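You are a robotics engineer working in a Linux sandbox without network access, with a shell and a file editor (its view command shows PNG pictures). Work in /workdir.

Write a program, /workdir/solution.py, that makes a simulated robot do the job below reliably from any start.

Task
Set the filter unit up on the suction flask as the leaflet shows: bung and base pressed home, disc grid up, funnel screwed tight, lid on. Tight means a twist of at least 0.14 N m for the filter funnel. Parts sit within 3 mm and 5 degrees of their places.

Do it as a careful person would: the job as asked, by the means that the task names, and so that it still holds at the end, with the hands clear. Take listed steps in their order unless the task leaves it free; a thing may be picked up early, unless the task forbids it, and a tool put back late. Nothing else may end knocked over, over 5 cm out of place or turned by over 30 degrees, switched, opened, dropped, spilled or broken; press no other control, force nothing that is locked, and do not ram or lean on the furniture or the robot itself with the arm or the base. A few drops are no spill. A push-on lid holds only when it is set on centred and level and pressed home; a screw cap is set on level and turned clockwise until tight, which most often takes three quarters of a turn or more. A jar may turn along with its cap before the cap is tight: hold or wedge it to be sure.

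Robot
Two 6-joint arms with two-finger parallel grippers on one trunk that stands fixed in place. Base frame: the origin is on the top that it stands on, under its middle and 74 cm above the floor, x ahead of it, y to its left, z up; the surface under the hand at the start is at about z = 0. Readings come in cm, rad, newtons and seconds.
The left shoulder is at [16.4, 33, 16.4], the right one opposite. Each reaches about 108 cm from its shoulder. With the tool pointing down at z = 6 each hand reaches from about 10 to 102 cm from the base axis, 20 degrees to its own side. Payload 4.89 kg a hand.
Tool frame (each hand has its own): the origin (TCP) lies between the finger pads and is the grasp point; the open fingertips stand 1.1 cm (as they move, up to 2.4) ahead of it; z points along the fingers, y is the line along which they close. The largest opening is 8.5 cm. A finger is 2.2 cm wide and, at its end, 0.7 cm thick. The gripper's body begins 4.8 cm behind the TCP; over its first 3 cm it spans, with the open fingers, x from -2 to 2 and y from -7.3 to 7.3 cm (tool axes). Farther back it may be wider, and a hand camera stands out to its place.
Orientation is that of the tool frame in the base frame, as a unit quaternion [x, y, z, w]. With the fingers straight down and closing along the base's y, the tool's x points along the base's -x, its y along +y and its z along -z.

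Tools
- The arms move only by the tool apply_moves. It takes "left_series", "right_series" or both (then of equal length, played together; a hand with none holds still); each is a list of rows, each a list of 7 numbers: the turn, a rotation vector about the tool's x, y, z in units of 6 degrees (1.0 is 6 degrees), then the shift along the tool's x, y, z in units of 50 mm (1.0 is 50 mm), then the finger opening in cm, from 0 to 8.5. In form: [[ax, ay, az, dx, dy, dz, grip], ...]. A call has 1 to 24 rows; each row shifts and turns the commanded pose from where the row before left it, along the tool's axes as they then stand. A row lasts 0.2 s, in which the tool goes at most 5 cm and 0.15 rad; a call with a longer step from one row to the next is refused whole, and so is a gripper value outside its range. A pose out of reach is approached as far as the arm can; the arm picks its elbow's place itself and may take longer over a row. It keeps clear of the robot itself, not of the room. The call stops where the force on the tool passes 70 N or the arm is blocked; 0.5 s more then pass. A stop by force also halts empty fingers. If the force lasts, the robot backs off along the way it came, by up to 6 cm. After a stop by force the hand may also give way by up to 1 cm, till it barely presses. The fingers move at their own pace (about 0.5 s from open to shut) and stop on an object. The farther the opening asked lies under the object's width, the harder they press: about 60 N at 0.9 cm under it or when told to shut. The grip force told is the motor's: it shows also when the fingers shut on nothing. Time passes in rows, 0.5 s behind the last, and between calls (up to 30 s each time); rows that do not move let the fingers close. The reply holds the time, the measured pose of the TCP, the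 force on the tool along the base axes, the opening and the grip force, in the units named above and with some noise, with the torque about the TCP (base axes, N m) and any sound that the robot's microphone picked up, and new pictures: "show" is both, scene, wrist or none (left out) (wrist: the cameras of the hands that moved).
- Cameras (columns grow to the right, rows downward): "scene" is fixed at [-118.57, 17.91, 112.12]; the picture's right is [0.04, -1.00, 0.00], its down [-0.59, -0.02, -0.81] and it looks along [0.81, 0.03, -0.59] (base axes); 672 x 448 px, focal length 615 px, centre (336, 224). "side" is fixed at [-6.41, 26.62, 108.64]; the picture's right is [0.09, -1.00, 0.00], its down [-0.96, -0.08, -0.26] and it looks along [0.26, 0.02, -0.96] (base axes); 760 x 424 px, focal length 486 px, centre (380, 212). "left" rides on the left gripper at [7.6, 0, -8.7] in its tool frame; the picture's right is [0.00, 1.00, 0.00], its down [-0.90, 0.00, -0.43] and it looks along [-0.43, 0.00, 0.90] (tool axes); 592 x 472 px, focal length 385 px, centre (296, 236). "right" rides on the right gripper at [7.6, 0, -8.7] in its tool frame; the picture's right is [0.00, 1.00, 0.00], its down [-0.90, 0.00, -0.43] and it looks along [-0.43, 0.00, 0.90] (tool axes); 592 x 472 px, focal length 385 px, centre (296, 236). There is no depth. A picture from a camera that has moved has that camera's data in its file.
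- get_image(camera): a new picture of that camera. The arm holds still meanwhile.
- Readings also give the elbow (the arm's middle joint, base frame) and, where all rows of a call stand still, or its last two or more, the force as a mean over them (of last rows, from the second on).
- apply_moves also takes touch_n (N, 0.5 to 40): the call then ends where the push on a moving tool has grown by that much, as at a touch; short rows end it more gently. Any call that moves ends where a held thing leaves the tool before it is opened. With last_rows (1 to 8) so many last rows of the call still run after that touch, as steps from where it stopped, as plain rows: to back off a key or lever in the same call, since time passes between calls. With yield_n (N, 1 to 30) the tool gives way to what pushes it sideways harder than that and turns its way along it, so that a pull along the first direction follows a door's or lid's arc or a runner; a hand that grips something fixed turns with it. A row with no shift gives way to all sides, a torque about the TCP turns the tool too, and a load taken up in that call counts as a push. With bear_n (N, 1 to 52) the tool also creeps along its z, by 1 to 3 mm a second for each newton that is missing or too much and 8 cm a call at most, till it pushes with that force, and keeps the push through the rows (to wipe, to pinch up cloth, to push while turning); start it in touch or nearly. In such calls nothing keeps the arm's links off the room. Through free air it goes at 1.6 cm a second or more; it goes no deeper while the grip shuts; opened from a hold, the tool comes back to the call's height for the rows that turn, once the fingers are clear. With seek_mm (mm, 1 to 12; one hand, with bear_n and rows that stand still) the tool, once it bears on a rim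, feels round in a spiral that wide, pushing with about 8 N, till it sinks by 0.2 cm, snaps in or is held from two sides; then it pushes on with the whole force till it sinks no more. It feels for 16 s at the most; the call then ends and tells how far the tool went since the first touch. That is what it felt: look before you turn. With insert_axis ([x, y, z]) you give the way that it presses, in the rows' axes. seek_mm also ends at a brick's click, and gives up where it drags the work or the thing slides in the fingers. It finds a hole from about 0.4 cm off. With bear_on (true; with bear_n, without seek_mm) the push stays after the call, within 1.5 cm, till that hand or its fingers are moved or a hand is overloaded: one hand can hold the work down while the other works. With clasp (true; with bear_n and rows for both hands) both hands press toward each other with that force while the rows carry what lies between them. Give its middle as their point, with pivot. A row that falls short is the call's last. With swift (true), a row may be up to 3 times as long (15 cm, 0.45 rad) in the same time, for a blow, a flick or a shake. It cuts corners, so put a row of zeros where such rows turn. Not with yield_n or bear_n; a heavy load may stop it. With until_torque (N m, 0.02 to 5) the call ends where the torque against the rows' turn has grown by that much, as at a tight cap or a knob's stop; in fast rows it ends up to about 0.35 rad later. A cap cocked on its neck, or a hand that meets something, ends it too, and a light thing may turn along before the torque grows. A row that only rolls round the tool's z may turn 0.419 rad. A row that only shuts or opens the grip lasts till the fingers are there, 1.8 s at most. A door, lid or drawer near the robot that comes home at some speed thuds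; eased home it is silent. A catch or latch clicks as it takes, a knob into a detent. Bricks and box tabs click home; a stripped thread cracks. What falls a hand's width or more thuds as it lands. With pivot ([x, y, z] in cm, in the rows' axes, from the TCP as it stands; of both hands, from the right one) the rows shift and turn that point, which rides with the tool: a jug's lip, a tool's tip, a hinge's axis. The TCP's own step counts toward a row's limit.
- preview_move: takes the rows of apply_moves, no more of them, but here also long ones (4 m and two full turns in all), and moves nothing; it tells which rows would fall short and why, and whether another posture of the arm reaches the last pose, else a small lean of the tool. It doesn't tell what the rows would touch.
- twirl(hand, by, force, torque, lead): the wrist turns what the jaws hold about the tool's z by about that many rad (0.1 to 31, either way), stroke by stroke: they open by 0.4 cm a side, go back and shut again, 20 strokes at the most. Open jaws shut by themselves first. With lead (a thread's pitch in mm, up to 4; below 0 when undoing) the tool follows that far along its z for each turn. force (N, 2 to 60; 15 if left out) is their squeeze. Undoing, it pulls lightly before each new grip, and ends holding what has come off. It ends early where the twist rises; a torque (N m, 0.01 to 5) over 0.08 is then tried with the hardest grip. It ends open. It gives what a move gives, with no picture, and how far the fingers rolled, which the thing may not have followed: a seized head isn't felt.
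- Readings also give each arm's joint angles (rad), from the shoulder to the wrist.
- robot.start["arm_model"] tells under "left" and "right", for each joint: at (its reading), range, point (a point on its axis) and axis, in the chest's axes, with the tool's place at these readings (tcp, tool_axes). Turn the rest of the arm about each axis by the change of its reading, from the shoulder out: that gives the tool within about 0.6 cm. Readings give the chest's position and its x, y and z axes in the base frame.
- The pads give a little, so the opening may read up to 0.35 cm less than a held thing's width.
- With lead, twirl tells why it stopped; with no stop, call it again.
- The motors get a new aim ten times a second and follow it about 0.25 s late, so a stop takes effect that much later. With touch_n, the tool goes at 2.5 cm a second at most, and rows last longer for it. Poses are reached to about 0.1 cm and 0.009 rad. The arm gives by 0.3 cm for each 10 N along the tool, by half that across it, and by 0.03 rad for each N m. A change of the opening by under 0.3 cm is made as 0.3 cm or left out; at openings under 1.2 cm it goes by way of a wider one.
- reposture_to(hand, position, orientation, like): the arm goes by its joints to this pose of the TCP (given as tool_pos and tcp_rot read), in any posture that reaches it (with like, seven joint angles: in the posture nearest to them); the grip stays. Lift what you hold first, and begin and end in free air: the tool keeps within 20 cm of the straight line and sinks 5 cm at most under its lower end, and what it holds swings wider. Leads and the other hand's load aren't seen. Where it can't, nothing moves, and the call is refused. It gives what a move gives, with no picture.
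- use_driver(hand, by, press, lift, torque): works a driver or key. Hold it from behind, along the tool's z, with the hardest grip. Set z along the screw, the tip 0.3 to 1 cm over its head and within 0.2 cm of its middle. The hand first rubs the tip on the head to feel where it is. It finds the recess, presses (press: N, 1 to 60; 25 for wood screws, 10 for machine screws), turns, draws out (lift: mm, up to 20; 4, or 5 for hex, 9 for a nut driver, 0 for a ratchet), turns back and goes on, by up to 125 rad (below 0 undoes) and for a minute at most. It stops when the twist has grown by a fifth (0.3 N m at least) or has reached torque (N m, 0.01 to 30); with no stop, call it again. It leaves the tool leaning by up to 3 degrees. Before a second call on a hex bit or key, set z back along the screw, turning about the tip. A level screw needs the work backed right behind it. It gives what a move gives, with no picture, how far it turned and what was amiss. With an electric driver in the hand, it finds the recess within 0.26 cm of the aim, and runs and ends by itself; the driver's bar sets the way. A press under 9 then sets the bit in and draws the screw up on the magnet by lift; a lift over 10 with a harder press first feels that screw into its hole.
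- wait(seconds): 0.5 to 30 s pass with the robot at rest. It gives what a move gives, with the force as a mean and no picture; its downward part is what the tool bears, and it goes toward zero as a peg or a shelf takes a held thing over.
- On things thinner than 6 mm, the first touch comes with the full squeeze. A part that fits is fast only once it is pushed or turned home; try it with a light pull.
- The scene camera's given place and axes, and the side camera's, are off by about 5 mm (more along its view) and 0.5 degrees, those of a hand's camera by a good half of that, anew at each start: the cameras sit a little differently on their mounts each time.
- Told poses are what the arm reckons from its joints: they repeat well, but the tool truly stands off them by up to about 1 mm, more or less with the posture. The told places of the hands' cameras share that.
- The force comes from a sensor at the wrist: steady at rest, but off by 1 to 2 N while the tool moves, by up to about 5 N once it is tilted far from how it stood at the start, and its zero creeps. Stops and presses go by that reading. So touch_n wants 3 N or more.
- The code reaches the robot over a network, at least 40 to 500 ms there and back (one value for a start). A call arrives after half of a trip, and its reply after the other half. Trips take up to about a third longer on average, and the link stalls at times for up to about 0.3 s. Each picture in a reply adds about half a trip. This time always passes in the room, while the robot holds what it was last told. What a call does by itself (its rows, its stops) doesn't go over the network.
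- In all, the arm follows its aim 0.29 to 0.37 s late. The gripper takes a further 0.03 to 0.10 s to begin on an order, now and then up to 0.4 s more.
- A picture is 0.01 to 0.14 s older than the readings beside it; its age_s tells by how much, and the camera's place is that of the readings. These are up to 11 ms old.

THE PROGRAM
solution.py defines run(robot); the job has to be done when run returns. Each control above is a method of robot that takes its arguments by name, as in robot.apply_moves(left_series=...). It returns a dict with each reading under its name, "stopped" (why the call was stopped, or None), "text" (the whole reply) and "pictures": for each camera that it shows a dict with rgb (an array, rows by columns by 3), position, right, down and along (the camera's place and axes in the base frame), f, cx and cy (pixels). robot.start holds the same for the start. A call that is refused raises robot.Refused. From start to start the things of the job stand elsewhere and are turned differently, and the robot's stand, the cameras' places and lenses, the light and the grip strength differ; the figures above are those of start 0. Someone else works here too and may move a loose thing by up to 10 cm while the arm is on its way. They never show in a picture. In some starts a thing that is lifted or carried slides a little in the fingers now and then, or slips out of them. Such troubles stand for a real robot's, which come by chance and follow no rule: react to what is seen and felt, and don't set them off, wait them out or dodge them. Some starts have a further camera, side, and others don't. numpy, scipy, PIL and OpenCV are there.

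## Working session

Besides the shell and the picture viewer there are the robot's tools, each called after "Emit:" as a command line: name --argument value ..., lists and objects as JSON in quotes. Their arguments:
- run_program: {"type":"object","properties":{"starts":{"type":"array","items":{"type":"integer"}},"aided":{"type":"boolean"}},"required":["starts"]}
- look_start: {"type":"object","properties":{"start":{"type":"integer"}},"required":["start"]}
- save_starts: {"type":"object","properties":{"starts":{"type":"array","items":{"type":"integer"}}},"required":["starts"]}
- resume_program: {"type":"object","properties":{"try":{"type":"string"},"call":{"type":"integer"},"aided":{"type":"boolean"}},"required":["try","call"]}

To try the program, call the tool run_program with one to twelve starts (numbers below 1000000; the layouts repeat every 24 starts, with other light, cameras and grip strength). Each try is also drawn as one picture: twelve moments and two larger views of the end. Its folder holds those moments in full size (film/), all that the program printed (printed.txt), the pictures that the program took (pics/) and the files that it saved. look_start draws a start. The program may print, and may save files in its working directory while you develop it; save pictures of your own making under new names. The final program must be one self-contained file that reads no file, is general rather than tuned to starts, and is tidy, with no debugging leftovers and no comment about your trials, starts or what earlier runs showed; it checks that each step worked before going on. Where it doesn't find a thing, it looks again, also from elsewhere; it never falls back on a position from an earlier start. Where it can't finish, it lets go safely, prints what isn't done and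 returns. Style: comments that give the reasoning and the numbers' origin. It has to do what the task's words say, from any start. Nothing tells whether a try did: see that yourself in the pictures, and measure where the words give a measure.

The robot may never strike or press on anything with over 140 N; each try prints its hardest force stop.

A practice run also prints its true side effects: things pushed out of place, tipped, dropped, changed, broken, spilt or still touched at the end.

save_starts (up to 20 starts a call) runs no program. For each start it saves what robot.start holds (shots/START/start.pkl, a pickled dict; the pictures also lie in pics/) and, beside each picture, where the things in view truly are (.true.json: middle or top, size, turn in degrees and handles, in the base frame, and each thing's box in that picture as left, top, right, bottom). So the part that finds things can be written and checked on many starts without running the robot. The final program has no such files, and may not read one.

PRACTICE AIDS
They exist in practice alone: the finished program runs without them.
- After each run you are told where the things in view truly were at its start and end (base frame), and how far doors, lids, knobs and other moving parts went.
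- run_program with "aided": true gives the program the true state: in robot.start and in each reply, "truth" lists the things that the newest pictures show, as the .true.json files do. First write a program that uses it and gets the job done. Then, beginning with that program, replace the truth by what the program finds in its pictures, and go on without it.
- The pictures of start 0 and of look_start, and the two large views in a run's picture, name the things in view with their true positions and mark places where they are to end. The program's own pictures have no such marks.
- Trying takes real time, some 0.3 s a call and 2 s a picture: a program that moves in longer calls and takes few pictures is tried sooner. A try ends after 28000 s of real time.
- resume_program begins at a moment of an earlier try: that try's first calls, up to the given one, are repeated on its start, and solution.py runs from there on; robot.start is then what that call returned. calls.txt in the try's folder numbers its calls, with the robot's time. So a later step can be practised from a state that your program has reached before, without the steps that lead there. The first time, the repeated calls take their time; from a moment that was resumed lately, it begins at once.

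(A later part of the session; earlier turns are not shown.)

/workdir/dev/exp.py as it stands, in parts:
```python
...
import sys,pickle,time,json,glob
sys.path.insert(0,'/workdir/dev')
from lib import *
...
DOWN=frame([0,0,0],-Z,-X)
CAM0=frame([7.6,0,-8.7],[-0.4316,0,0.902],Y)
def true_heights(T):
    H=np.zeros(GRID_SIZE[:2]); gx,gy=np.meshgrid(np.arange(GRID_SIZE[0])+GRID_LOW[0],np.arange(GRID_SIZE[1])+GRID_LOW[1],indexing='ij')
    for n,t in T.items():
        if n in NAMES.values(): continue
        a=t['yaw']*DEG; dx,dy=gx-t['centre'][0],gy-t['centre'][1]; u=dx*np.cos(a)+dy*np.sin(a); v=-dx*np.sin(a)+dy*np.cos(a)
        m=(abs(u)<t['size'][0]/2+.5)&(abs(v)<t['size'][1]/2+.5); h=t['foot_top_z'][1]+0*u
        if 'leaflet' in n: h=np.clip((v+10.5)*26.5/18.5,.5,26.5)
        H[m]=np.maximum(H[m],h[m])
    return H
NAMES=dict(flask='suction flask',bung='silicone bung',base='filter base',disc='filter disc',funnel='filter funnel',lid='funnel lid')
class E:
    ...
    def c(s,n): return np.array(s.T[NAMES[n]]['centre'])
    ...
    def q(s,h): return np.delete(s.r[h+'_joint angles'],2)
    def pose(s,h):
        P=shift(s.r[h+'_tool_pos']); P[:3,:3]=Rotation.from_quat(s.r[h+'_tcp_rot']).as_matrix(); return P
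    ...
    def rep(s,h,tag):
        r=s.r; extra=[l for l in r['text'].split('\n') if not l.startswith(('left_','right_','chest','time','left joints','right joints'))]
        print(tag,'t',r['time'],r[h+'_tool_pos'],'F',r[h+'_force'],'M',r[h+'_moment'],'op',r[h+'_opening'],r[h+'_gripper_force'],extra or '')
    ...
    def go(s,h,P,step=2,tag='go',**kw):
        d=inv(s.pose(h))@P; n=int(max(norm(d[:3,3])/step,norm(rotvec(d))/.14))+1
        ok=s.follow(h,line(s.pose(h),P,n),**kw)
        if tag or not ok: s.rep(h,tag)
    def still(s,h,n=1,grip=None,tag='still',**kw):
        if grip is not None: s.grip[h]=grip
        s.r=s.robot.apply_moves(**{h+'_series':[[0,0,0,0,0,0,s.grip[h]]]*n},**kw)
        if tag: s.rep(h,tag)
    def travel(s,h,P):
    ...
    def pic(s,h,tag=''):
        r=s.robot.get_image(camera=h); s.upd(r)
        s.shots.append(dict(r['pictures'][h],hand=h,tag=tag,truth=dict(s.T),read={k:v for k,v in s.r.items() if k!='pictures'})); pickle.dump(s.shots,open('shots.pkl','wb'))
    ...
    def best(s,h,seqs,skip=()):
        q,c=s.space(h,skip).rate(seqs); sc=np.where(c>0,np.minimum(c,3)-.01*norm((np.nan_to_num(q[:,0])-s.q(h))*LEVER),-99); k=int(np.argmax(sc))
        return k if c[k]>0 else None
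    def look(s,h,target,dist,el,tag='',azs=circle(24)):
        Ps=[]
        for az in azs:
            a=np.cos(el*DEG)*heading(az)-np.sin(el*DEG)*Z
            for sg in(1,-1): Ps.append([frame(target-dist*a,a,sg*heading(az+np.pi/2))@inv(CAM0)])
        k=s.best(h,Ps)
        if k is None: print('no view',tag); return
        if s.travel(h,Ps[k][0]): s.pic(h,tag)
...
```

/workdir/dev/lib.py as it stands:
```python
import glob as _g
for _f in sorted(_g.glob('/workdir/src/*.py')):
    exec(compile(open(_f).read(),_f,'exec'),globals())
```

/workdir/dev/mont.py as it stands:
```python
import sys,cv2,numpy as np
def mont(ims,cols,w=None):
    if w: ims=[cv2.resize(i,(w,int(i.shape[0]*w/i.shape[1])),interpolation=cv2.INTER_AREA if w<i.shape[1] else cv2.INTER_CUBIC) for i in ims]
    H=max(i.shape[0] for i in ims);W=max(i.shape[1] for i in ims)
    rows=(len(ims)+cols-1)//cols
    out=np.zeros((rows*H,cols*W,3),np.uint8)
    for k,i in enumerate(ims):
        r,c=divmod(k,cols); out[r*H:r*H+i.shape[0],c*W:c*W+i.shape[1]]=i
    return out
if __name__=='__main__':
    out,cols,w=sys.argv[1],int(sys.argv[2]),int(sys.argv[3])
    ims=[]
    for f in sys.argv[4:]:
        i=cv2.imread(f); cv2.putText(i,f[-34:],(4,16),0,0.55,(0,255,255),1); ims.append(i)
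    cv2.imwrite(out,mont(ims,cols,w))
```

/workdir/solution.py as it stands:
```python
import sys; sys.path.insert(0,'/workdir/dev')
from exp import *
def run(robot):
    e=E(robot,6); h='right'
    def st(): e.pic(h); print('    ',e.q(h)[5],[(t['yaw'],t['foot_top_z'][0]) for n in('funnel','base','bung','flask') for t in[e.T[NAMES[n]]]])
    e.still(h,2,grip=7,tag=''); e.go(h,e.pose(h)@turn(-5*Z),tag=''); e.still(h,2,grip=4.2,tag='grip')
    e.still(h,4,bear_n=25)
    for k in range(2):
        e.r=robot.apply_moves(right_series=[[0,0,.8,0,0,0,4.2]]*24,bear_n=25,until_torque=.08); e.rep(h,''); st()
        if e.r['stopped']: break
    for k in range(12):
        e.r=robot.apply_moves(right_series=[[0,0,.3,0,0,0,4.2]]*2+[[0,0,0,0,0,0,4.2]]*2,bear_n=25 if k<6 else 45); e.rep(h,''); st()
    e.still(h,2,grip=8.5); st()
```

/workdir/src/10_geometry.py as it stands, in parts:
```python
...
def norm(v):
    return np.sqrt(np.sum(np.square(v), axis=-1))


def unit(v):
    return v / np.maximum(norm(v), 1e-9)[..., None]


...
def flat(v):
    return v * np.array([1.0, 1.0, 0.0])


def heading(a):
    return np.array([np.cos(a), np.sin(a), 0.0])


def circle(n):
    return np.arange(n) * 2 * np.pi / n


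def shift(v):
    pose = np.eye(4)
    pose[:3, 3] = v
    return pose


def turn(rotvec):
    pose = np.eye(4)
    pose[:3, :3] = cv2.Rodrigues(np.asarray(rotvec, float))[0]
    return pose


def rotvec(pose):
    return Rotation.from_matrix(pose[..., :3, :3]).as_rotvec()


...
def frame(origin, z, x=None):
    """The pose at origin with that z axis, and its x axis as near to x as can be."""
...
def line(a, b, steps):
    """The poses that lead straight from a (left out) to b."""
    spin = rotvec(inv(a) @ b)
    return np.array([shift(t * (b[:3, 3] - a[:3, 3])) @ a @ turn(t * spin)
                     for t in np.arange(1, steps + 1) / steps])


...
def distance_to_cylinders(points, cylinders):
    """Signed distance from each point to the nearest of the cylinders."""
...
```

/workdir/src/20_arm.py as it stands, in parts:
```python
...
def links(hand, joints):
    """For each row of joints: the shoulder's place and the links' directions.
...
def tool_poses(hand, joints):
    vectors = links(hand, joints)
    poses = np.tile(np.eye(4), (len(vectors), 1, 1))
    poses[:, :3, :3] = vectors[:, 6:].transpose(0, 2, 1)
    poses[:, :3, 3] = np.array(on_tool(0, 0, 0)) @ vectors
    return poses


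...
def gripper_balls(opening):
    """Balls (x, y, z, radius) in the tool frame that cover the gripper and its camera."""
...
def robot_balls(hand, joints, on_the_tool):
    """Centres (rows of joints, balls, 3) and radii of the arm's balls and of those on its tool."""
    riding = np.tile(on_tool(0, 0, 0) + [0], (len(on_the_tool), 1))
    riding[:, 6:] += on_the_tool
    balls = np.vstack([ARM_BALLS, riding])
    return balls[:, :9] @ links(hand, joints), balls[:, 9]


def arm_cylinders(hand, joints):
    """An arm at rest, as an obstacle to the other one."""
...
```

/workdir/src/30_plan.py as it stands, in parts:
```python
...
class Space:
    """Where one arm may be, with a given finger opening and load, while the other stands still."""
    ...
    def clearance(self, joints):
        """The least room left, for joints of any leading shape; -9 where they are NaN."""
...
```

```bash
cd /workdir; head -6 runs/011_start6/printed.txt | cut -c1-520; sed -i 's/e.go(h,e.pose(h)@turn(-5\*Z),tag=.."\?);/e.r=robot.apply_moves(right_series=[[0,0,-3,0,0,0,7]]*16);/' solution.py; grep -n "\-3" solution.py
```

```text
grip t 239.8 [51.1, -24.8, 19.95] F [-0.6, 1.4, -0.3] M [-0.12, 0.02, -0.01] op 5.28 58.5 ['stops so far: 1, the hardest at 70 N', 'stopped in row 1 (right hand): the force on the tool passed its limit at 70 N (the readings are from after the stop); the commanded pose is now the measured one']
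still t 241.3 [51.08, -24.81, 19.91] F [-5.8, 3.5, 25.6] M [-0.13, 0.34, -0.04] op 5.28 57.8 ['stops so far: 1, the hardest at 70 N']
 t 242.2 [51.15, -24.88, 19.92] F [-5.1, 5.4, 25.9] M [-0.1, 0.39, -0.04] op 5.28 58.0 ['right hand out of reach, approached as far as the arm can: row 1 (row 1: joint 6 at its end (1 is at the shoulder); short by 0.0 cm and 0.07 rad)', 'stops so far: 1, the hardest at 70 N']
     3.061 [(-158.0, 14.8), (-19.0, 7.6), (132.0, 9.7), (-125.0, 0.0)]
 t 243.2 [51.16, -25.0, 19.96] F [-3.7, 6.1, 25.2] M [-0.03, 0.45, 0.03] op 5.28 57.7 ['right hand out of reach, approached as far as the arm can: row 1 (row 1: joint 6 at its end (1 is at the shoulder); short by 0.0 cm and 0.087 rad)', 'stops so far: 1, the hardest at 70 N']
     3.061 [(-159.0, 14.8), (-19.0, 7.6), (132.0, 9.7), (-125.0, 0.0)]
6:    e.still(h,2,grip=7,tag=''); e.r=robot.apply_moves(right_series=[[0,0,-3,0,0,0,7]]*16); e.still(h,2,grip=4.2,tag='grip')
```

Emit:
resume_program --try "010_start6" --call 208 --aided true

```text
start 6: the program ran to its end; ended at 271 s after 32 calls; force stops 0; side effects: none; picture: runs/012_start6/film.png
truly, at the start (base frame, cm): suction flask middle [50.8, -24.7, 5.5], turned -121.0 degrees; filter disc middle [58.3, -46.6, 0.5], turned 161.0 degrees; funnel lid middle [42.7, -37.9, 1.3], turned 84.0 degrees; silicone bung middle [38.6, -18.6, 1.4], turned 143.0 degrees; filter base middle [60.3, -33.1, 2.8], turned -140.0 degrees; filter funnel middle [47.0, -12.5, 2.8], turned -32.0 degrees; filter leaflet middle [38.3, -70.0, 13.3], turned 129.0 degrees; stem holder middle [68.2, -54.1, 1.8], turned 135.0 degrees; green oxygen sensor middle [23.6, -8.1, 4.3], turned 135.0 degrees
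truly, at the end (base frame, cm): suction flask middle [51.1, -24.9, 5.5], turned -123.0 degrees; filter disc middle [51.2, -24.7, 15.9], turned 153.0 degrees; funnel lid middle [42.7, -37.9, 1.3], turned 84.0 degrees; silicone bung middle [51.2, -24.7, 11.1], turned 117.0 degrees; filter base middle [51.2, -24.7, 11.7], turned -51.0 degrees; filter funnel middle [51.2, -24.7, 18.7], turned 77.0 degrees; green oxygen sensor middle [23.6, -8.1, 4.3], turned 135.0 degrees; stem holder middle [68.2, -54.1, 1.8], turned 135.0 degrees; blue acidity sensor middle [21.1, -5.5, 4.3], turned 135.0 degrees; yellow turbidity sensor middle [18.5, -3.0, 4.3], turned 135.0 degrees
1.06, -24.65, 19.94] F [0.8, 0.3, -0.8] M [0.01, 0.05, 0.0] op 5.33 56.7 
still t 243.9 [51.1, -24.63, 19.92] F [-4.8, -0.6, 23.5] M [-0.05, 0.35, -0.01] op 5.33 56.9 
 t 249.1 [51.22, -24.66, 19.82] F [0.4, 1.4, 0.0] M [-0.07, 0.13, -0.04] op 5.33 56.3 ['stopped in row 19 (right hand): the torque grew by the amount asked; the commanded pose is now the measured one']
     -0.895 [(120.0, 14.8), (-17.0, 7.6), (134.0, 9.7), (-123.0, 0.0)]
 t 250.7 [51.26, -24.65, 19.81] F [-5.1, -0.2, 26.2] M [-0.09, 0.39, 0.07] op 5.33 56.9 
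     -0.836 [(116.0, 14.8), (-19.0, 7.6), (133.0, 9.7), (-123.0, 0.0)]
 t 252.3 [51.26, -24.66, 19.81] F [-4.6, -0.2, 23.6] M [-0.18, 0.37, 0.07] op 5.33 56.2 
     -0.78 [(113.0, 14.8), (-22.0, 7.6), (131.0, 9.7), (-123.0, 0.0)]
 t 253.9 [51.27, -24.66, 19.81] F [-4.6, 1.7, 25.5] M [0.03, 0.33, 0.08] op 5.33 56.6 
     -0.712 [(109.0, 14.8), (-25.0, 7.6), (130.0, 9.7), (-123.0, 0.0)]
 t 255.6 [51.25, -24.67, 19.8] F [-4.6, 2.6, 26.4] M [-0.11, 0.33, 0.09] op 5.33 57.3 
     -0.654 [(106.0, 14.8), (-28.0, 7.6), (128.0, 9.7), (-123.0, 0.0)]
 t 257.2 [51.25, -24.67, 19.8] F [-4.3, 2.0, 23.2] M [-0.02, 0.27, 0.08] op 5.33 56.8 
     -0.595 [(102.0, 14.8), (-31.0, 7.6), (127.0, 9.7), (-123.0, 0.0)]
 t 258.8 [51.25, -24.65, 19.8] F [-2.7, -1.9, 23.8] M [0.02, 0.33, 0.08] op 5.33 56.9 
     -0.529 [(99.0, 14.8), (-34.0, 7.6), (125.0, 9.7), (-123.0, 0.0)]
 t 260.5 [51.34, -24.65, 19.77] F [-5.8, 1.8, 44.1] M [-0.21, 0.35, 0.07] op 5.33 57.3 
     -0.464 [(95.0, 14.7), (-37.0, 7.6), (124.0, 9.7), (-123.0, 0.0)]
 t 262.1 [51.35, -24.66, 19.77] F [-6.7, 1.5, 45.0] M [-0.24, 0.27, 0.07] op 5.33 57.4 
     -0.4 [(92.0, 14.7), (-39.0, 7.6), (122.0, 9.7), (-123.0, 0.0)]
 t 263.8 [51.36, -24.66, 19.76] F [-7.1, 1.0, 44.1] M [-0.17, 0.15, 0.09] op 5.33 57.4 
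     -0.342 [(88.0, 14.7), (-41.0, 7.6), (121.0, 9.7), (-123.0, 0.0)]
 t 265.4 [51.37, -24.67, 19.76] F [-6.7, 1.7, 44.0] M [-0.25, 0.23, 0.09] op 5.33 57.3 
     -0.276 [(85.0, 14.7), (-44.0, 7.6), (120.0, 9.7), (-123.0, 0.0)]
 t 267.0 [51.36, -24.66, 19.75] F [-4.3, 1.4, 44.5] M [-0.31, 0.12, 0.09] op 5.33 57.3 
     -0.211 [(81.0, 14.7), (-48.0, 7.6), (118.0, 9.7), (-123.0, 0.0)]
 t 268.6 [51.37, -24.67, 19.75] F [-3.0, 0.1, 43.6] M [-0.14, 0.25, -0.01] op 5.33 57.3 
     -0.147 [(77.0, 14.7), (-51.0, 7.6), (117.0, 9.7), (-123.0, 0.0)]
still t 270.9 [51.37, -24.67, 19.76] F [0.3, 0.3, -0.7] M [-0.06, 0.05, -0.02] op 8.47 0.0 
     -0.147 [(77.0, 14.8), (-51.0, 7.6), (117.0, 9.7), (-123.0, 0.0)]
```

```bash
cd /workdir; awk '$2>249 && $2<250' runs/012_start6/calls.txt; cat > solution.py <<'E'
import sys; sys.path.insert(0,'/workdir/dev')
from exp import *
def run(robot):
    e=E(robot,6); h='right'
    def st(): e.pic(h); print('    ',e.q(h)[5],[(t['yaw'],t['foot_top_z'][0]) for n in('funnel','base','bung','flask') for t in[e.T[NAMES[n]]]])
    for sp,n,tq in((.5,8,.13),(.5,8,.2),(3,4,.2)):
        e.r=robot.apply_moves(right_series=[[0,0,0,0,0,0,4.2]]*4,bear_n=25)
        e.r=robot.apply_moves(right_series=[[0,0,sp,0,0,0,4.2]]*n,bear_n=25,until_torque=tq); e.rep(h,f'{sp} {tq}'); st()
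    e.r=robot.apply_moves(right_series=[[0,0,0,0,0,0,4.2]]*6,bear_n=1); e.rep(h,'unload')
    e.r=robot.twirl(hand=h,by=2,force=40,torque=0.2,lead=3); e.rep(h,'twirl'); st()
E
```

```text
213 249.1 s apply_moves
214 249.2 s get_image
```

Emit:
resume_program --try "012_start6" --call 214 --aided true

```text
start 6: the program ran to its end; ended at 269 s after 12 calls; force stops 0; side effects: none; picture: runs/013_start6/film.png
truly, at the start (base frame, cm): suction flask middle [50.8, -24.7, 5.5], turned -121.0 degrees; filter disc middle [58.3, -46.6, 0.5], turned 161.0 degrees; funnel lid middle [42.7, -37.9, 1.3], turned 84.0 degrees; silicone bung middle [38.6, -18.6, 1.4], turned 143.0 degrees; filter base middle [60.3, -33.1, 2.8], turned -140.0 degrees; filter funnel middle [47.0, -12.5, 2.8], turned -32.0 degrees; filter leaflet middle [38.3, -70.0, 13.3], turned 129.0 degrees; stem holder middle [68.2, -54.1, 1.8], turned 135.0 degrees; green oxygen sensor middle [23.6, -8.1, 4.3], turned 135.0 degrees
truly, at the end (base frame, cm): suction flask middle [51.3, -24.3, 5.5], turned 130.0 degrees; filter disc middle [51.4, -24.5, 15.9], turned 61.0 degrees; funnel lid middle [42.7, -37.9, 1.3], turned 84.0 degrees; silicone bung middle [51.4, -24.5, 11.1], turned 17.0 degrees; filter base middle [51.4, -24.5, 11.7], turned -143.0 degrees; filter funnel middle [51.4, -24.5, 18.7], turned -25.0 degrees; green oxygen sensor middle [23.6, -8.1, 4.3], turned 135.0 degrees; stem holder middle [68.2, -54.1, 1.8], turned 135.0 degrees; blue acidity sensor middle [21.1, -5.5, 4.3], turned 135.0 degrees; yellow turbidity sensor middle [18.5, -3.0, 4.3], turned 135.0 degrees
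0.5 0.13 t 252.0 [51.24, -24.62, 19.84] F [0.5, 1.2, 0.4] M [-0.12, -0.06, -0.04] op 5.33 56.3 ['stopped in row 3 (right hand): the torque grew by the amount asked; the commanded pose is now the measured one']
     -0.846 [(117.0, 14.8), (-16.0, 7.6), (135.0, 9.7), (-120.0, 0.0)]
0.5 0.2 t 256.2 [51.27, -24.61, 19.83] F [0.4, 0.9, 1.4] M [-0.08, 0.0, -0.05] op 5.33 56.3 ['stopped in row 6 (right hand): the torque grew by the amount asked; the commanded pose is now the measured one']
     -0.625 [(104.0, 14.8), (-25.0, 7.6), (133.0, 9.7), (-117.0, 0.0)]
3 0.2 t 258.9 [51.44, -24.6, 19.81] F [-0.3, 0.2, 2.3] M [-0.08, 0.05, -0.05] op 5.33 56.1 ['stopped in row 3 (right hand): the torque grew by the amount asked; the commanded pose is now the measured one']
     -0.375 [(90.0, 14.8), (-29.0, 7.6), (132.0, 9.7), (-116.0, 0.0)]
unload t 261.0 [51.44, -24.6, 19.82] F [0.0, 0.0, 0.2] M [-0.03, 0.06, -0.02] op 5.33 56.0 
twirl t 268.5 [51.47, -24.62, 19.81] F [0.1, 0.2, -0.9] M [-0.06, 0.02, -0.01] op 6.55 0.1 ['fingers rolled: 2.007', 'strokes: 2']
     1.625 [(-25.0, 14.8), (-143.0, 7.6), (17.0, 9.7), (130.0, 0.0)]
```

```bash
cd /workdir; cat > solution.py <<'E'
import sys; sys.path.insert(0,'/workdir/dev')
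from exp import *
def run(robot):
    e=E(robot,6); h='right'; g='left'
    def st(tag):
        r=e.r; e.pic(h); y=[e.T[NAMES[n]]['yaw'] for n in('funnel','base','bung','flask')]; print(tag,'q',e.q(h)[5],'Mz',r[h+'_moment'][2],'Fz',r[h+'_force'][2],'rel',(y[0]-y[1])%360,y,(r['stopped'] or '')[:40],r.get('heard',''))
    e.pic(h); F=flat(e.c('base')); e.skip=['funnel','base','bung','disc','flask']
    e.still(h,2,grip=7,tag=''); e.go(h,shift(2.5*Z)@e.pose(h),tag=''); e.still(h,2,grip=4.2,tag='')
    G=turn(80*DEG*Y)@frame([0,0,0],-Z,X)@shift(-1.0*Z)
    S=[[shift(F+13.2*Z)@turn(a*Z)@G@shift(-12*Z)] for a in circle(24)]
    k=e.best(g,S); assert e.travel(g,S[k][0]); e.pic(g); e.go(g,S[k][0]@shift(12*Z)); e.still(g,2,grip=4.6); e.pic(g)
    for k in range(12):
        e.r=robot.apply_moves(right_series=[[0,0,.3,0,0,0,4.2]]*2+[[0,0,0,0,0,0,4.2]]*2); st('fwd')
        if e.r[h+'_moment'][2]>.3: break
    e.r=robot.wait(seconds=3); st('wait')
    for k in range(10):
        e.r=robot.apply_moves(right_series=[[0,0,-.3,0,0,0,4.2]]*2+[[0,0,0,0,0,0,4.2]]*2); st('back')
    for k in range(16):
        e.r=robot.apply_moves(right_series=[[0,0,.5,0,0,0,4.2]]*3+[[0,0,0,0,0,0,4.2]]*2); st('fwd')
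E
```

```text
(no output)
```

Emit:
resume_program --try "012_start6" --call 214 --aided true

```text
start 6: the program ran to its end; ended at 325 s after 76 calls; force stops 0; side effects: wj filter base is still touched; wj funnel is still touched; picture: runs/014_start6/film.png
truly, at the start (base frame, cm): suction flask middle [50.8, -24.7, 5.5], turned -121.0 degrees; filter disc middle [58.3, -46.6, 0.5], turned 161.0 degrees; funnel lid middle [42.7, -37.9, 1.3], turned 84.0 degrees; silicone bung middle [38.6, -18.6, 1.4], turned 143.0 degrees; filter base middle [60.3, -33.1, 2.8], turned -140.0 degrees; filter funnel middle [47.0, -12.5, 2.8], turned -32.0 degrees; filter leaflet middle [38.3, -70.0, 13.3], turned 129.0 degrees; stem holder middle [68.2, -54.1, 1.8], turned 135.0 degrees; green oxygen sensor middle [23.6, -8.1, 4.3], turned 135.0 degrees
truly, at the end (base frame, cm): suction flask middle [51.3, -26.4, 6.2], turned -129.0 degrees; filter disc middle [51.0, -24.1, 16.3], turned -179.0 degrees; funnel lid middle [42.7, -37.9, 1.3], turned 84.0 degrees; silicone bung middle [51.2, -25.1, 11.6], turned 128.0 degrees; filter base middle [51.2, -24.9, 12.2], turned -22.0 degrees; filter funnel middle [50.9, -23.5, 19.0], turned 95.0 degrees; green oxygen sensor middle [23.6, -8.1, 4.3], turned 135.0 degrees; stem holder middle [68.2, -54.1, 1.8], turned 135.0 degrees; blue acidity sensor middle [21.1, -5.5, 4.3], turned 135.0 degrees; yellow turbidity sensor middle [18.5, -3.0, 4.3], turned 135.0 degrees; sensor holder middle [17.0, -1.4, 2.5], turned 135.0 degrees; red conductivity sensor middle [16.0, -0.4, 4.3], turned 135.0 degrees
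go t 261.9 [51.63, -23.97, 13.31] F [-1.6, 1.7, 0.2] M [0.03, -0.05, 0.18] op 8.52 0.0 
still t 264.0 [51.63, -23.91, 13.35] F [-1.4, 2.1, 0.8] M [0.05, -0.06, 0.17] op 5.52 58.6 
fwd q -0.838 Mz 0.16 Fz -0.3 rel 134.0 [117.0, -17.0, 134.0, -123.0]  
fwd q -0.78 Mz 0.17 Fz 0.0 rel 130.0 [113.0, -17.0, 134.0, -123.0]  
fwd q -0.716 Mz 0.22 Fz -0.5 rel 127.0 [110.0, -17.0, 134.0, -123.0]  
fwd q -0.658 Mz 0.23 Fz -0.7 rel 123.0 [106.0, -17.0, 134.0, -123.0]  
fwd q -0.588 Mz 0.23 Fz -0.7 rel 119.0 [102.0, -17.0, 134.0, -123.0]  
fwd q -0.546 Mz 0.76 Fz 0.6 rel 118.0 [100.0, -18.0, 133.0, -124.0]  
wait q -0.541 Mz 0.57 Fz 0.8 rel 118.0 [100.0, -18.0, 133.0, -124.0]  
back q -0.578 Mz -0.27 Fz 2.0 rel 119.0 [103.0, -16.0, 134.0, -122.0]  
back q -0.637 Mz -0.26 Fz 1.9 rel 122.0 [106.0, -16.0, 134.0, -122.0]  
back q -0.702 Mz -0.24 Fz 2.7 rel 126.0 [110.0, -16.0, 134.0, -122.0]  
back q -0.766 Mz -0.21 Fz 1.8 rel 129.0 [113.0, -16.0, 134.0, -122.0]  
back q -0.829 Mz -0.18 Fz 3.0 rel 133.0 [117.0, -16.0, 134.0, -122.0]  
back q -0.894 Mz -0.14 Fz 2.7 rel 137.0 [121.0, -16.0, 134.0, -122.0]  
back q -0.962 Mz -0.09 Fz 2.1 rel 141.0 [124.0, -17.0, 134.0, -123.0]  
back q -1.019 Mz -0.07 Fz 2.6 rel 145.0 [128.0, -17.0, 134.0, -123.0]  
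back q -1.086 Mz -0.04 Fz 1.8 rel 149.0 [132.0, -17.0, 134.0, -123.0]  
back q -1.15 Mz -0.04 Fz 2.1 rel 152.0 [135.0, -17.0, 134.0, -123.0]  
fwd q -0.998 Mz 0.06 Fz 2.7 rel 144.0 [127.0, -17.0, 134.0, -123.0]  
fwd q -0.846 Mz 0.15 Fz 1.9 rel 135.0 [118.0, -17.0, 134.0, -123.0]  
fwd q -0.691 Mz 0.17 Fz -0.2 rel 126.0 [109.0, -17.0, 134.0, -123.0]  
fwd q -0.541 Mz 0.7 Fz -0.6 rel 118.0 [100.0, -18.0, 133.0, -124.0]  
fwd q -0.38 Mz 0.5 Fz 0.9 rel 118.0 [100.0, -18.0, 133.0, -124.0]  
fwd q -0.248 Mz 1.55 Fz 5.5 rel 118.0 [97.0, -21.0, 130.0, -127.0]  
fwd q -0.098 Mz 1.71 Fz 4.8 rel 118.0 [95.0, -23.0, 128.0, -129.0]  
fwd q 0.08 Mz 0.93 Fz 0.6 rel 118.0 [96.0, -22.0, 129.0, -128.0]  
fwd q 0.227 Mz 1.58 Fz 2.9 rel 118.0 [94.0, -24.0, 127.0, -130.0]  
fwd q 0.41 Mz 0.41 Fz 5.4 rel 118.0 [95.0, -23.0, 127.0, -129.0]  
fwd q 0.555 Mz 0.81 Fz 5.2 rel 118.0 [94.0, -24.0, 127.0, -129.0]  
fwd q 0.717 Mz 0.6 Fz 7.3 rel 118.0 [95.0, -23.0, 128.0, -128.0]  
fwd q 0.894 Mz 0.13 Fz 0.5 rel 123.0 [101.0, -22.0, 129.0, -128.0]  
fwd q 1.021 Mz 1.04 Fz 2.3 rel 118.0 [95.0, -23.0, 128.0, -129.0]  
fwd q 1.178 Mz 1.05 Fz 4.0 rel 117.0 [94.0, -23.0, 128.0, -129.0]  
fwd q 1.36 Mz 0.13 Fz 6.5 rel 117.0 [95.0, -22.0, 128.0, -129.0]
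```

```bash
cd /workdir; head -16 runs/014_start6/printed.txt | cut -c1-200
```

```text
go t 261.9 [51.63, -23.97, 13.31] F [-1.6, 1.7, 0.2] M [0.03, -0.05, 0.18] op 8.52 0.0 
still t 264.0 [51.63, -23.91, 13.35] F [-1.4, 2.1, 0.8] M [0.05, -0.06, 0.17] op 5.52 58.6 
fwd q -0.838 Mz 0.16 Fz -0.3 rel 134.0 [117.0, -17.0, 134.0, -123.0]  
fwd q -0.78 Mz 0.17 Fz 0.0 rel 130.0 [113.0, -17.0, 134.0, -123.0]  
fwd q -0.716 Mz 0.22 Fz -0.5 rel 127.0 [110.0, -17.0, 134.0, -123.0]  
fwd q -0.658 Mz 0.23 Fz -0.7 rel 123.0 [106.0, -17.0, 134.0, -123.0]  
fwd q -0.588 Mz 0.23 Fz -0.7 rel 119.0 [102.0, -17.0, 134.0, -123.0]  
fwd q -0.546 Mz 0.76 Fz 0.6 rel 118.0 [100.0, -18.0, 133.0, -124.0]  
wait q -0.541 Mz 0.57 Fz 0.8 rel 118.0 [100.0, -18.0, 133.0, -124.0]  
back q -0.578 Mz -0.27 Fz 2.0 rel 119.0 [103.0, -16.0, 134.0, -122.0]  
back q -0.637 Mz -0.26 Fz 1.9 rel 122.0 [106.0, -16.0, 134.0, -122.0]  
back q -0.702 Mz -0.24 Fz 2.7 rel 126.0 [110.0, -16.0, 134.0, -122.0]  
back q -0.766 Mz -0.21 Fz 1.8 rel 129.0 [113.0, -16.0, 134.0, -122.0]  
back q -0.829 Mz -0.18 Fz 3.0 rel 133.0 [117.0, -16.0, 134.0, -122.0]  
back q -0.894 Mz -0.14 Fz 2.7 rel 137.0 [121.0, -16.0, 134.0, -122.0]  
back q -0.962 Mz -0.09 Fz 2.1 rel 141.0 [124.0, -17.0, 134.0, -123.0]  
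```

```bash
cd /workdir
cat > solution.py <<'E'
import sys; sys.path.insert(0,'/workdir/dev')
from exp import *
def run(robot):
    e=E(robot,6); h='right'; rng=np.random.default_rng(1); D=[]
    for az in (0,1.3,2.6,3.6,4.9):
        e.look(h,np.array([48,-45,0.]),48,70,'cal',azs=az+np.array([0,.2,-.2,.4]))
        e.still(h,2,tag=''); e.pic(h,'cal2')
    for g in (7,5.5,4,2.5,1.3,8.5):
        e.still(h,3,grip=g,tag=''); e.pic(h,'fingers')
    for P in (shift([35,-35,30])@DOWN,shift([22,-12,25])@DOWN,shift([24,-30,18])@turn(1.2*Z)@DOWN):
        if not e.travel(h,P): continue
        q0=e.q(h); sp=Space(h,arm_cylinders('left',e.q('left')),e.field*0+99,gripper_balls(8.5)); n=0
        while n<130:
            q=np.clip(q0+rng.normal(0,1,6)*[.6,.6,.5,1.,1,1.5]*rng.uniform(.4,1),PLAN_LOW,PLAN_HIGH); qs=q0+np.outer(np.arange(1,101)/100,q-q0); c=sp.clearance(qs)
            cen,rad=robot_balls(h,qs,sp.on_the_tool)
            k=np.argmax(c<-1.5) if c.min()<-1.5 else 99
            if c.min()>1.5 or (cen[:k+1,:,2]-rad).min()<2: continue
            qs=q0+np.outer(1-(1-np.arange(1,25)/24)**1.6,qs[k]-q0)
            n+=1; at=e.pose(h); rows=[]
            for P in tool_poses(h,qs):
                d=inv(at)@P; rows.append([*map(float,rotvec(d)/(6*DEG)),*map(float,d[:3,3]/5),8.5]); at=P
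            D.append((qs,e.q('left'),robot.preview_move(right_series=rows)['text']))
    pickle.dump(D,open('prev.pkl','wb'))
E
```

```text
(no output)
```

Emit:
run_program --starts '[6]' --aided true

```text
start 6: the program ran to its end; ended at 85 s after 426 calls; force stops 0; side effects: none; picture: runs/015_start6/film.png
truly, at the start (base frame, cm): suction flask middle [50.8, -24.7, 5.5], turned -121.0 degrees; filter disc middle [58.3, -46.6, 0.5], turned 161.0 degrees; funnel lid middle [42.7, -37.9, 1.3], turned 84.0 degrees; silicone bung middle [38.6, -18.6, 1.4], turned 143.0 degrees; filter base middle [60.3, -33.1, 2.8], turned -140.0 degrees; filter funnel middle [47.0, -12.5, 2.8], turned -32.0 degrees; filter leaflet middle [38.3, -70.0, 13.3], turned 129.0 degrees; stem holder middle [68.2, -54.1, 1.8], turned 135.0 degrees; green oxygen sensor middle [23.6, -8.1, 4.3], turned 135.0 degrees
truly, at the end (base frame, cm): suction flask middle [50.8, -24.7, 5.5], turned -121.0 degrees; filter disc middle [58.3, -46.6, 0.5], turned 161.0 degrees; funnel lid middle [42.7, -37.9, 1.3], turned 84.0 degrees; silicone bung middle [38.6, -18.6, 1.4], turned 143.0 degrees; filter base middle [60.3, -33.1, 2.8], turned -140.0 degrees; filter funnel middle [47.0, -12.5, 2.8], turned -32.0 degrees; green oxygen sensor middle [23.6, -8.1, 4.3], turned 135.0 degrees; blue acidity sensor middle [21.1, -5.5, 4.3], turned 135.0 degrees; yellow turbidity sensor middle [18.5, -3.0, 4.3], turned 135.0 degrees; red conductivity sensor middle [16.0, -0.4, 4.3], turned 135.0 degrees; sensor holder middle [17.0, -1.4, 2.5], turned 135.0 degrees; wiper shaft middle [13.4, 2.1, 5.5], turned 135.0 degrees; wiper brush middle [10.1, 5.4, 4.0], turned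 135.0 degrees; filter leaflet middle [38.3, -70.0, 13.3], turned 129.0 degrees
```

```bash
cd /workdir; cat > dev/t_prev.py <<'E'
import sys,pickle,collections; sys.path.insert(0,'dev')
from exp import *
D=pickle.load(open('runs/015_start6/prev.pkl','rb'))
G=gripper_balls(8.5); nA=len(ARM_BALLS)
grp=['arm']*FIRST_OF_WRIST+['wrist']*(nA-FIRST_OF_WRIST)+['cam']*2+['box']*2+['knuckle' if r>1 else 'finger' for r in G[4:,3]]
def cats(q,ql):
    c,r=robot_balls('right',q,G); c=c[0]; m=r+np.minimum(.7,.18*r); o={}
    o['mastfoot']=distance_to_cylinders(c,TRUNK[:4]); o['pole']=distance_to_cylinders(c,TRUNK[4:]); o['other']=distance_to_cylinders(c,arm_cylinders('left',ql))
    o['column']=distance_to_cylinders(c,COLUMN['right']); o['column'][:FIRST_OF_WRIST]=99
    sh,side,up,_,fore=links('right',q)[0][:5]; el=sh+UPPER_ARM*up+FORE_SIDE*side
    for n,f,s,a,l,rr in(('shoulder',FIRST_OF_WRIST,sh,side,16.5,6.6),('upper',FIRST_OF_WRIST,sh+UPPER_SIDE*side,up,UPPER_ARM,5.6),('fore',nA,el,fore,FOREARM,4.4),('w1',nA,el+FOREARM*fore-2*side,side,15,4.2)):
        d=c-s; o[n]=norm(d-np.outer(np.clip(d@a,0,l),a))-rr; o[n][:f]=99
    return sorted((float((v-m).min()),k,grp[(v-m).argmin()]) for k,v in o.items())[0]
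R=collections.defaultdict(list)
for qs,ql,t in D:
    if '(row' not in t: v,a,b=min(cats(q,ql) for q in qs); R['ok',a,b].append(v); continue
    k=int(t.split('(row ')[1].split(':')[0])-1; why=t.split('(row ')[1].split(':')[1].split(';')[0]
    if 'meet' in why: v,a,b=cats(qs[k],ql); R['meet',a,b].append(v)
    else: print(why[:20],qs[k],end=' | ')
print()
for k in sorted(R): print(k,len(R[k]),np.percentile(R[k],[0,50,90,100]))
E
python3 dev/t_prev.py
```

```text
 the arm can't take  [-0.17 -0.81  1.51  1.58  2.58 -0.13] |  the arm can't take  [-0.08 -1.27  2.23  1.65  2.34  1.07] |  the arm can't take  [ 1.07 -0.76  1.51  1.98  2.6   0.29] |  the arm can't take  [ 0.22 -1.16  2.21  1.97  0.75  0.28] |  the arm can't take  [ 0.51 -0.77  1.89  3.22  2.1  -0.33] | 
('meet', 'column', 'cam') 1 [0.08 0.08 0.08 0.08]
('meet', 'column', 'finger') 5 [-0.33  0.59  1.52  1.55]
('meet', 'column', 'wrist') 4 [0.14 0.71 1.16 1.34]
('meet', 'fore', 'cam') 1 [-1.42 -1.42 -1.42 -1.42]
('meet', 'fore', 'knuckle') 10 [-1.29  0.74  1.54  1.62]
('meet', 'mastfoot', 'arm') 1 [1.7 1.7 1.7 1.7]
('meet', 'other', 'box') 1 [-0.53 -0.53 -0.53 -0.53]
('meet', 'other', 'finger') 1 [0.36 0.36 0.36 0.36]
('meet', 'other', 'knuckle') 1 [-1.27 -1.27 -1.27 -1.27]
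('meet', 'pole', 'arm') 6 [-1.16 -0.43  0.47  0.78]
('meet', 'pole', 'cam') 1 [-1.46 -1.46 -1.46 -1.46]
('meet', 'pole', 'finger') 4 [-1.25 -1.15 -0.98 -0.94]
('meet', 'pole', 'knuckle') 1 [-0.84 -0.84 -0.84 -0.84]
('meet', 'shoulder', 'box') 1 [1.05 1.05 1.05 1.05]
('meet', 'shoulder', 'cam') 18 [-0.59  0.12  0.45  0.96]
('meet', 'shoulder', 'finger') 60 [-0.93  1.13  1.65  1.98]
('meet', 'shoulder', 'knuckle') 64 [-0.5   0.89  1.12  1.32]
('meet', 'shoulder', 'wrist') 1 [-0.95 -0.95 -0.95 -0.95]
('meet', 'upper', 'finger') 4 [1.55 1.73 1.78 1.79]
('meet', 'upper', 'wrist') 8 [0.75 1.36 1.63 1.75]
('meet', 'w1', 'knuckle') 20 [-0.1   0.74  1.    1.1 ]
('ok', 'column', 'finger') 1 [1.15 1.15 1.15 1.15]
('ok', 'column', 'knuckle') 2 [-0.52 -0.1   0.23  0.31]
('ok', 'column', 'wrist') 2 [-0.88 -0.75 -0.66 -0.63]
('ok', 'fore', 'box') 8 [-0.7   0.3   1.21  1.38]
('ok', 'fore', 'cam') 37 [-1.69 -1.56  1.14  1.47]
('ok', 'fore', 'knuckle') 3 [1.17 1.2  1.29 1.32]
('ok', 'mastfoot', 'arm') 2 [-1.56 -1.38 -1.23 -1.19]
('ok', 'mastfoot', 'finger') 5 [-1.53 -1.36 -0.13  0.37]
('ok', 'mastfoot', 'knuckle') 2 [-1.65 -0.37  0.65  0.9 ]
('ok', 'mastfoot', 'wrist') 1 [-1.65 -1.65 -1.65 -1.65]
('ok', 'other', 'box') 2 [0.32 0.33 0.33 0.33]
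('ok', 'other', 'finger') 8 [-0.53  1.12  1.41  1.47]
('ok', 'other', 'knuckle') 4 [-1.75 -1.58  0.28  1.04]
('ok', 'other', 'wrist') 10 [-1.62 -0.41  0.49  0.92]
('ok', 'pole', 'arm') 19 [-1.66 -0.97  0.44  1.28]
('ok', 'pole', 'cam') 5 [-1.75  0.92  1.42  1.49]
('ok', 'pole', 'finger') 6 [-1.06  0.75  1.31  1.38]
('ok', 'pole', 'knuckle') 5 [-0.92  0.36  1.21  1.31]
('ok', 'pole', 'wrist') 1 [-1.55 -1.55 -1.55 -1.55]
('ok', 'shoulder', 'box') 1 [1.01 1.01 1.01 1.01]
('ok', 'shoulder', 'cam') 2 [1.18 1.2  1.22 1.22]
('ok', 'shoulder', 'finger') 3 [0.89 1.11 1.24 1.27]
('ok', 'shoulder', 'knuckle') 16 [-1.65 -0.41  1.1   1.41]
('ok', 'upper', 'finger') 5 [-0.64  0.68  1.1   1.17]
('ok', 'upper', 'wrist') 2 [-0.39  0.53  1.27  1.45]
('ok', 'w1', 'cam') 14 [-1.57 -0.04  1.02  1.38]
('ok', 'w1', 'knuckle') 6 [0.77 1.31 1.46 1.46]
```

```bash
cd /workdir; cat > dev/t_ba.py <<'E'
import sys,pickle; sys.path.insert(0,'dev')
from exp import *
from mont import mont
np.set_printoptions(precision=4)
A=pickle.load(open('runs/015_start6/shots.pkl','rb'))
def cam(p):
    P=shift(p['position']); u,_,v=np.linalg.svd(np.c_[p['right'],p['down'],p['along']]); P[:3,:3]=u@v; return P
def tool(p):
    r=p['read']; P=shift(r['right_tool_pos']); P[:3,:3]=Rotation.from_quat(r['right_tcp_rot']).as_matrix(); return P
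for p in A[:10]: d=inv(CAM0)@inv(tool(p))@cam(p); print(p['tag'],(inv(tool(p))@cam(p))[:3,3],rotvec(d))
sift=cv2.SIFT_create(contrastThreshold=.015)
for tag in('cal','cal2'):
  S=[p for p in A if p['tag']==tag]
  K=[sift.detectAndCompute(cv2.cvtColor(p['rgb'],cv2.COLOR_RGB2GRAY),None) for p in S]; M=[]
  for i,j in itertools.combinations(range(len(S)),2):
    m=[a for a,b in cv2.BFMatcher().knnMatch(K[i][1],K[j][1],k=2) if a.distance<.7*b.distance]
    if len(m)>5: M.append((i,j,np.array([K[i][0][a.queryIdx].pt for a in m])-.25,np.array([K[j][0][a.trainIdx].pt for a in m])-.25))
  def res(x):
    x=np.r_[x,np.zeros(10-len(x))]; C=shift(x[:3])@turn(x[3:6]); out=[]
    def rays(p,uv):
        n=(uv+.5-[p['cx']+x[8],p['cy']+x[9]])/(p['f']*(1+x[6])); n=n*(1+x[7]*np.sum(n*n,1))[:,None]; P=cam(p)@C
        return P[:3,3],unit(np.c_[n,np.ones(len(n))]@P[:3,:3].T)
    for i,j,a,b in M:
        (o1,d1),(o2,d2)=rays(S[i],a),rays(S[j],b); out.append(385*np.sum(unit(np.cross(o2-o1,d1))*d2,1))
    return np.concatenate(out)
  for n in(6,8,10):
    x=np.zeros(n)
    for fs in(3,1,.3): x=least_squares(res,x,loss='cauchy',f_scale=fs,x_scale='jac').x
    r=res(x); print(tag,n,x,len(r),(abs(r)<1).sum(),np.median(abs(r[abs(r)<2])))
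ims=[(255*(cv2.resize(p['rgb'][270:,40:340,::-1],None,fx=2,fy=2,interpolation=cv2.INTER_CUBIC)/255)**.55).astype(np.uint8) for p in A if p['tag']=='fingers']
cv2.imwrite('v/m1.png',mont(ims[1::2],3))
E
python3 dev/t_ba.py
```

```text
cal [ 7.6907  0.0807 -8.6862] [ 0.0025  0.0035 -0.0001]
cal2 [ 7.6935  0.1115 -8.6985] [ 0.0027  0.002  -0.0001]
cal [ 7.6603  0.0678 -8.6506] [-0.0003  0.0024  0.    ]
cal2 [ 7.6651  0.042  -8.6499] [-0.0002  0.0023 -0.0005]
cal [ 7.5874 -0.0461 -8.6959] [-0.0011  0.0004 -0.0027]
cal2 [ 7.5874 -0.0461 -8.6959] [-0.0008 -0.     -0.002 ]
cal [ 7.761  -0.0829 -8.6928] [ 0.0004 -0.0016 -0.0013]
cal2 [ 7.7534 -0.0773 -8.6838] [ 0.0007 -0.0019 -0.001 ]
cal [ 7.7722 -0.0121 -8.6945] [ 0.0015 -0.0009 -0.0009]
cal2 [ 7.7893 -0.0326 -8.6731] [ 0.0017 -0.0006 -0.0015]
cal 6 [-0.847   2.9034  5.1474 -0.0051  0.0239 -0.0668] 615 240 0.2839616312903033
cal 8 [-2.5490e+03  7.6203e+04 -2.2302e+05  1.4859e-01  3.9114e-01 -2.3225e+00 -1.2769e+12  3.0877e+09] 615 615 3.3684162127838686e-05
cal 10 [     391.3643 -5953411.3464 -2168248.5031       -0.9958        0.8626        1.2344   322492.4225   -59085.2958  -292402.2566   -41854.6461] 615 615 2.4475902484551865e-06
cal2 6 [ 0.0772 -3.3877 -3.676  -0.001  -0.0013  0.0013] 632 250 0.2851966281806694
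cal2 8 [-9.1232e+05  2.2890e+07 -6.6354e+07  1.8315e-01  3.5918e-01 -2.0958e+00  1.6509e+10  3.3203e+14] 632 632 1.6221366435145972e-07
cal2 10 [     5992.9152 -12688223.3766  -4616784.8821        -1.1959        -0.3061        -0.4358    781147.0588   -116578.4627   -243176.3125    446916.0443] 632 632 8.606170445819221e-07
```

View /workdir/v/m1.png

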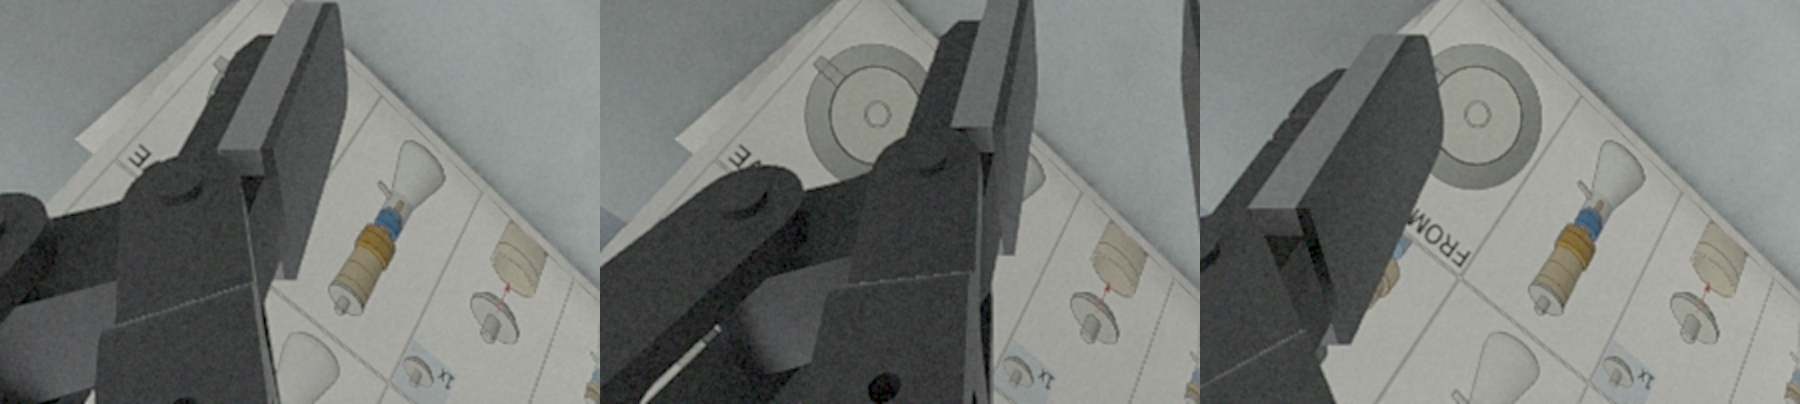

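```bash
cd /workdir; python3 - <<'E'
s=open('dev/t_ba.py').read()
s=s.replace("for p in A[:10]: d=inv(CAM0)@inv(tool(p))@cam(p); print(p['tag'],(inv(tool(p))@cam(p))[:3,3],rotvec(d))","""B=pickle.load(open('runs/006_start6/shots.pkl','rb'))
for p in A[1:10:2]+B[:6]: T=tool(p); Fk=tool_poses('right',np.delete(p['read']['right_joint angles'],2))[0]; print(T[:3,3],'cam-tool',(cam(p)-T@CAM0)[:3,3].round(2),'tool-fk',(T-Fk)[:3,3].round(2),'cam-fk',(cam(p)-Fk@CAM0)[:3,3].round(2))
mask=np.full((472,592),255,np.uint8); mask[275:,:180]=0; mask[275:,410:]=0""")
s=s.replace("GRAY),None)","GRAY),mask)").replace("if p['tag']==tag]","if p['tag']==tag]+B")
s=s.replace("return np.concatenate(out)","r=np.concatenate(out); return r")
s=s.replace("x=least_squares(res,x,loss='cauchy',f_scale=fs,x_scale='jac').x","x=least_squares(lambda x:np.r_[(lambda r:np.sign(r)*fs*np.sqrt(np.log1p((r/fs)**2)))(res(x)),.3*x/np.array([.3]*3+[.005]*3+[.02,.05,3,3])[:len(x)]],x,x_scale='jac').x")
s=s[:s.index('ims=[')]
open('dev/t_ba.py','w').write(s)
E
python3 dev/t_ba.py
```

```text
[ 39.15 -48.82  35.7 ] cam-tool [-0.13  0.07  0.01] tool-fk [0.02 0.05 0.02] cam-fk [-0.11  0.11  0.02]
[ 43.55 -53.59  35.74] cam-tool [-0.07 -0.04 -0.04] tool-fk [ 0.02  0.03 -0.04] cam-fk [-0.04 -0.02 -0.08]
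[ 55.11 -51.58  35.72] cam-tool [ 0.02  0.04 -0.01] tool-fk [ 0.02  0.01 -0.06] cam-fk [ 0.06  0.06 -0.07]
[ 54.31 -37.62  35.64] cam-tool [ 0.04  0.17 -0.  ] tool-fk [ 0.01 -0.05  0.02] cam-fk [0.04 0.1  0.02]
[ 48.15 -35.34  35.76] cam-tool [-0.03  0.19 -0.01] tool-fk [-0.06  0.08  0.01] cam-fk [-0.1   0.25  0.01]
[ 36.33 -19.29   5.87] cam-tool [-0.03  0.08 -0.06] tool-fk [0.05 0.02 0.04] cam-fk [ 0.01  0.1  -0.01]
[ 36.1  -18.62   4.79] cam-tool [ 0.06  0.08 -0.03] tool-fk [ 0.04 -0.    0.02] cam-fk [ 0.1   0.09 -0.  ]
[ 40.37 -35.55   5.03] cam-tool [-0.02  0.12 -0.06] tool-fk [ 0.01 -0.02 -0.03] cam-fk [-0.01  0.09 -0.09]
[ 40.12 -35.36   3.61] cam-tool [0.05 0.   0.05] tool-fk [0.01 0.03 0.01] cam-fk [0.04 0.03 0.06]
[ 61.17 -44.92   4.24] cam-tool [-0.01  0.12 -0.04] tool-fk [-0.01  0.03 -0.  ] cam-fk [-0.02  0.16 -0.05]
[ 60.48 -47.89   3.92] cam-tool [-0.09  0.1   0.02] tool-fk [-0.01  0.01  0.01] cam-fk [-0.1   0.13  0.02]
cal 6 [-0.2165  0.0634  0.0184 -0.0058  0.0046 -0.008 ] 1784 425 0.40153957560686687
cal 8 [-0.2907  0.0355 -0.6974 -0.0078  0.006  -0.0111  0.0161 -0.0287] 1784 431 0.41505021580564844
cal 10 [-0.3023  0.0159 -1.1843 -0.0121  0.0061 -0.015   0.0284 -0.0385 -0.0528  1.6886] 1784 432 0.4016603828647235
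cal2 6 [-0.2139  0.3137 -0.5326 -0.0021  0.0044 -0.0068] 1828 410 0.5028144851319318
cal2 8 [-0.4364 -0.5334 -3.2329 -0.0199  0.0086 -0.0188  0.0838 -0.0519] 1828 400 0.5256273265985045
cal2 10 [-0.226   0.0352 -0.4825 -0.0016  0.004  -0.0111  0.0075 -0.0248 -0.3076 -2.5674] 1828 420 0.47615710912284714
```

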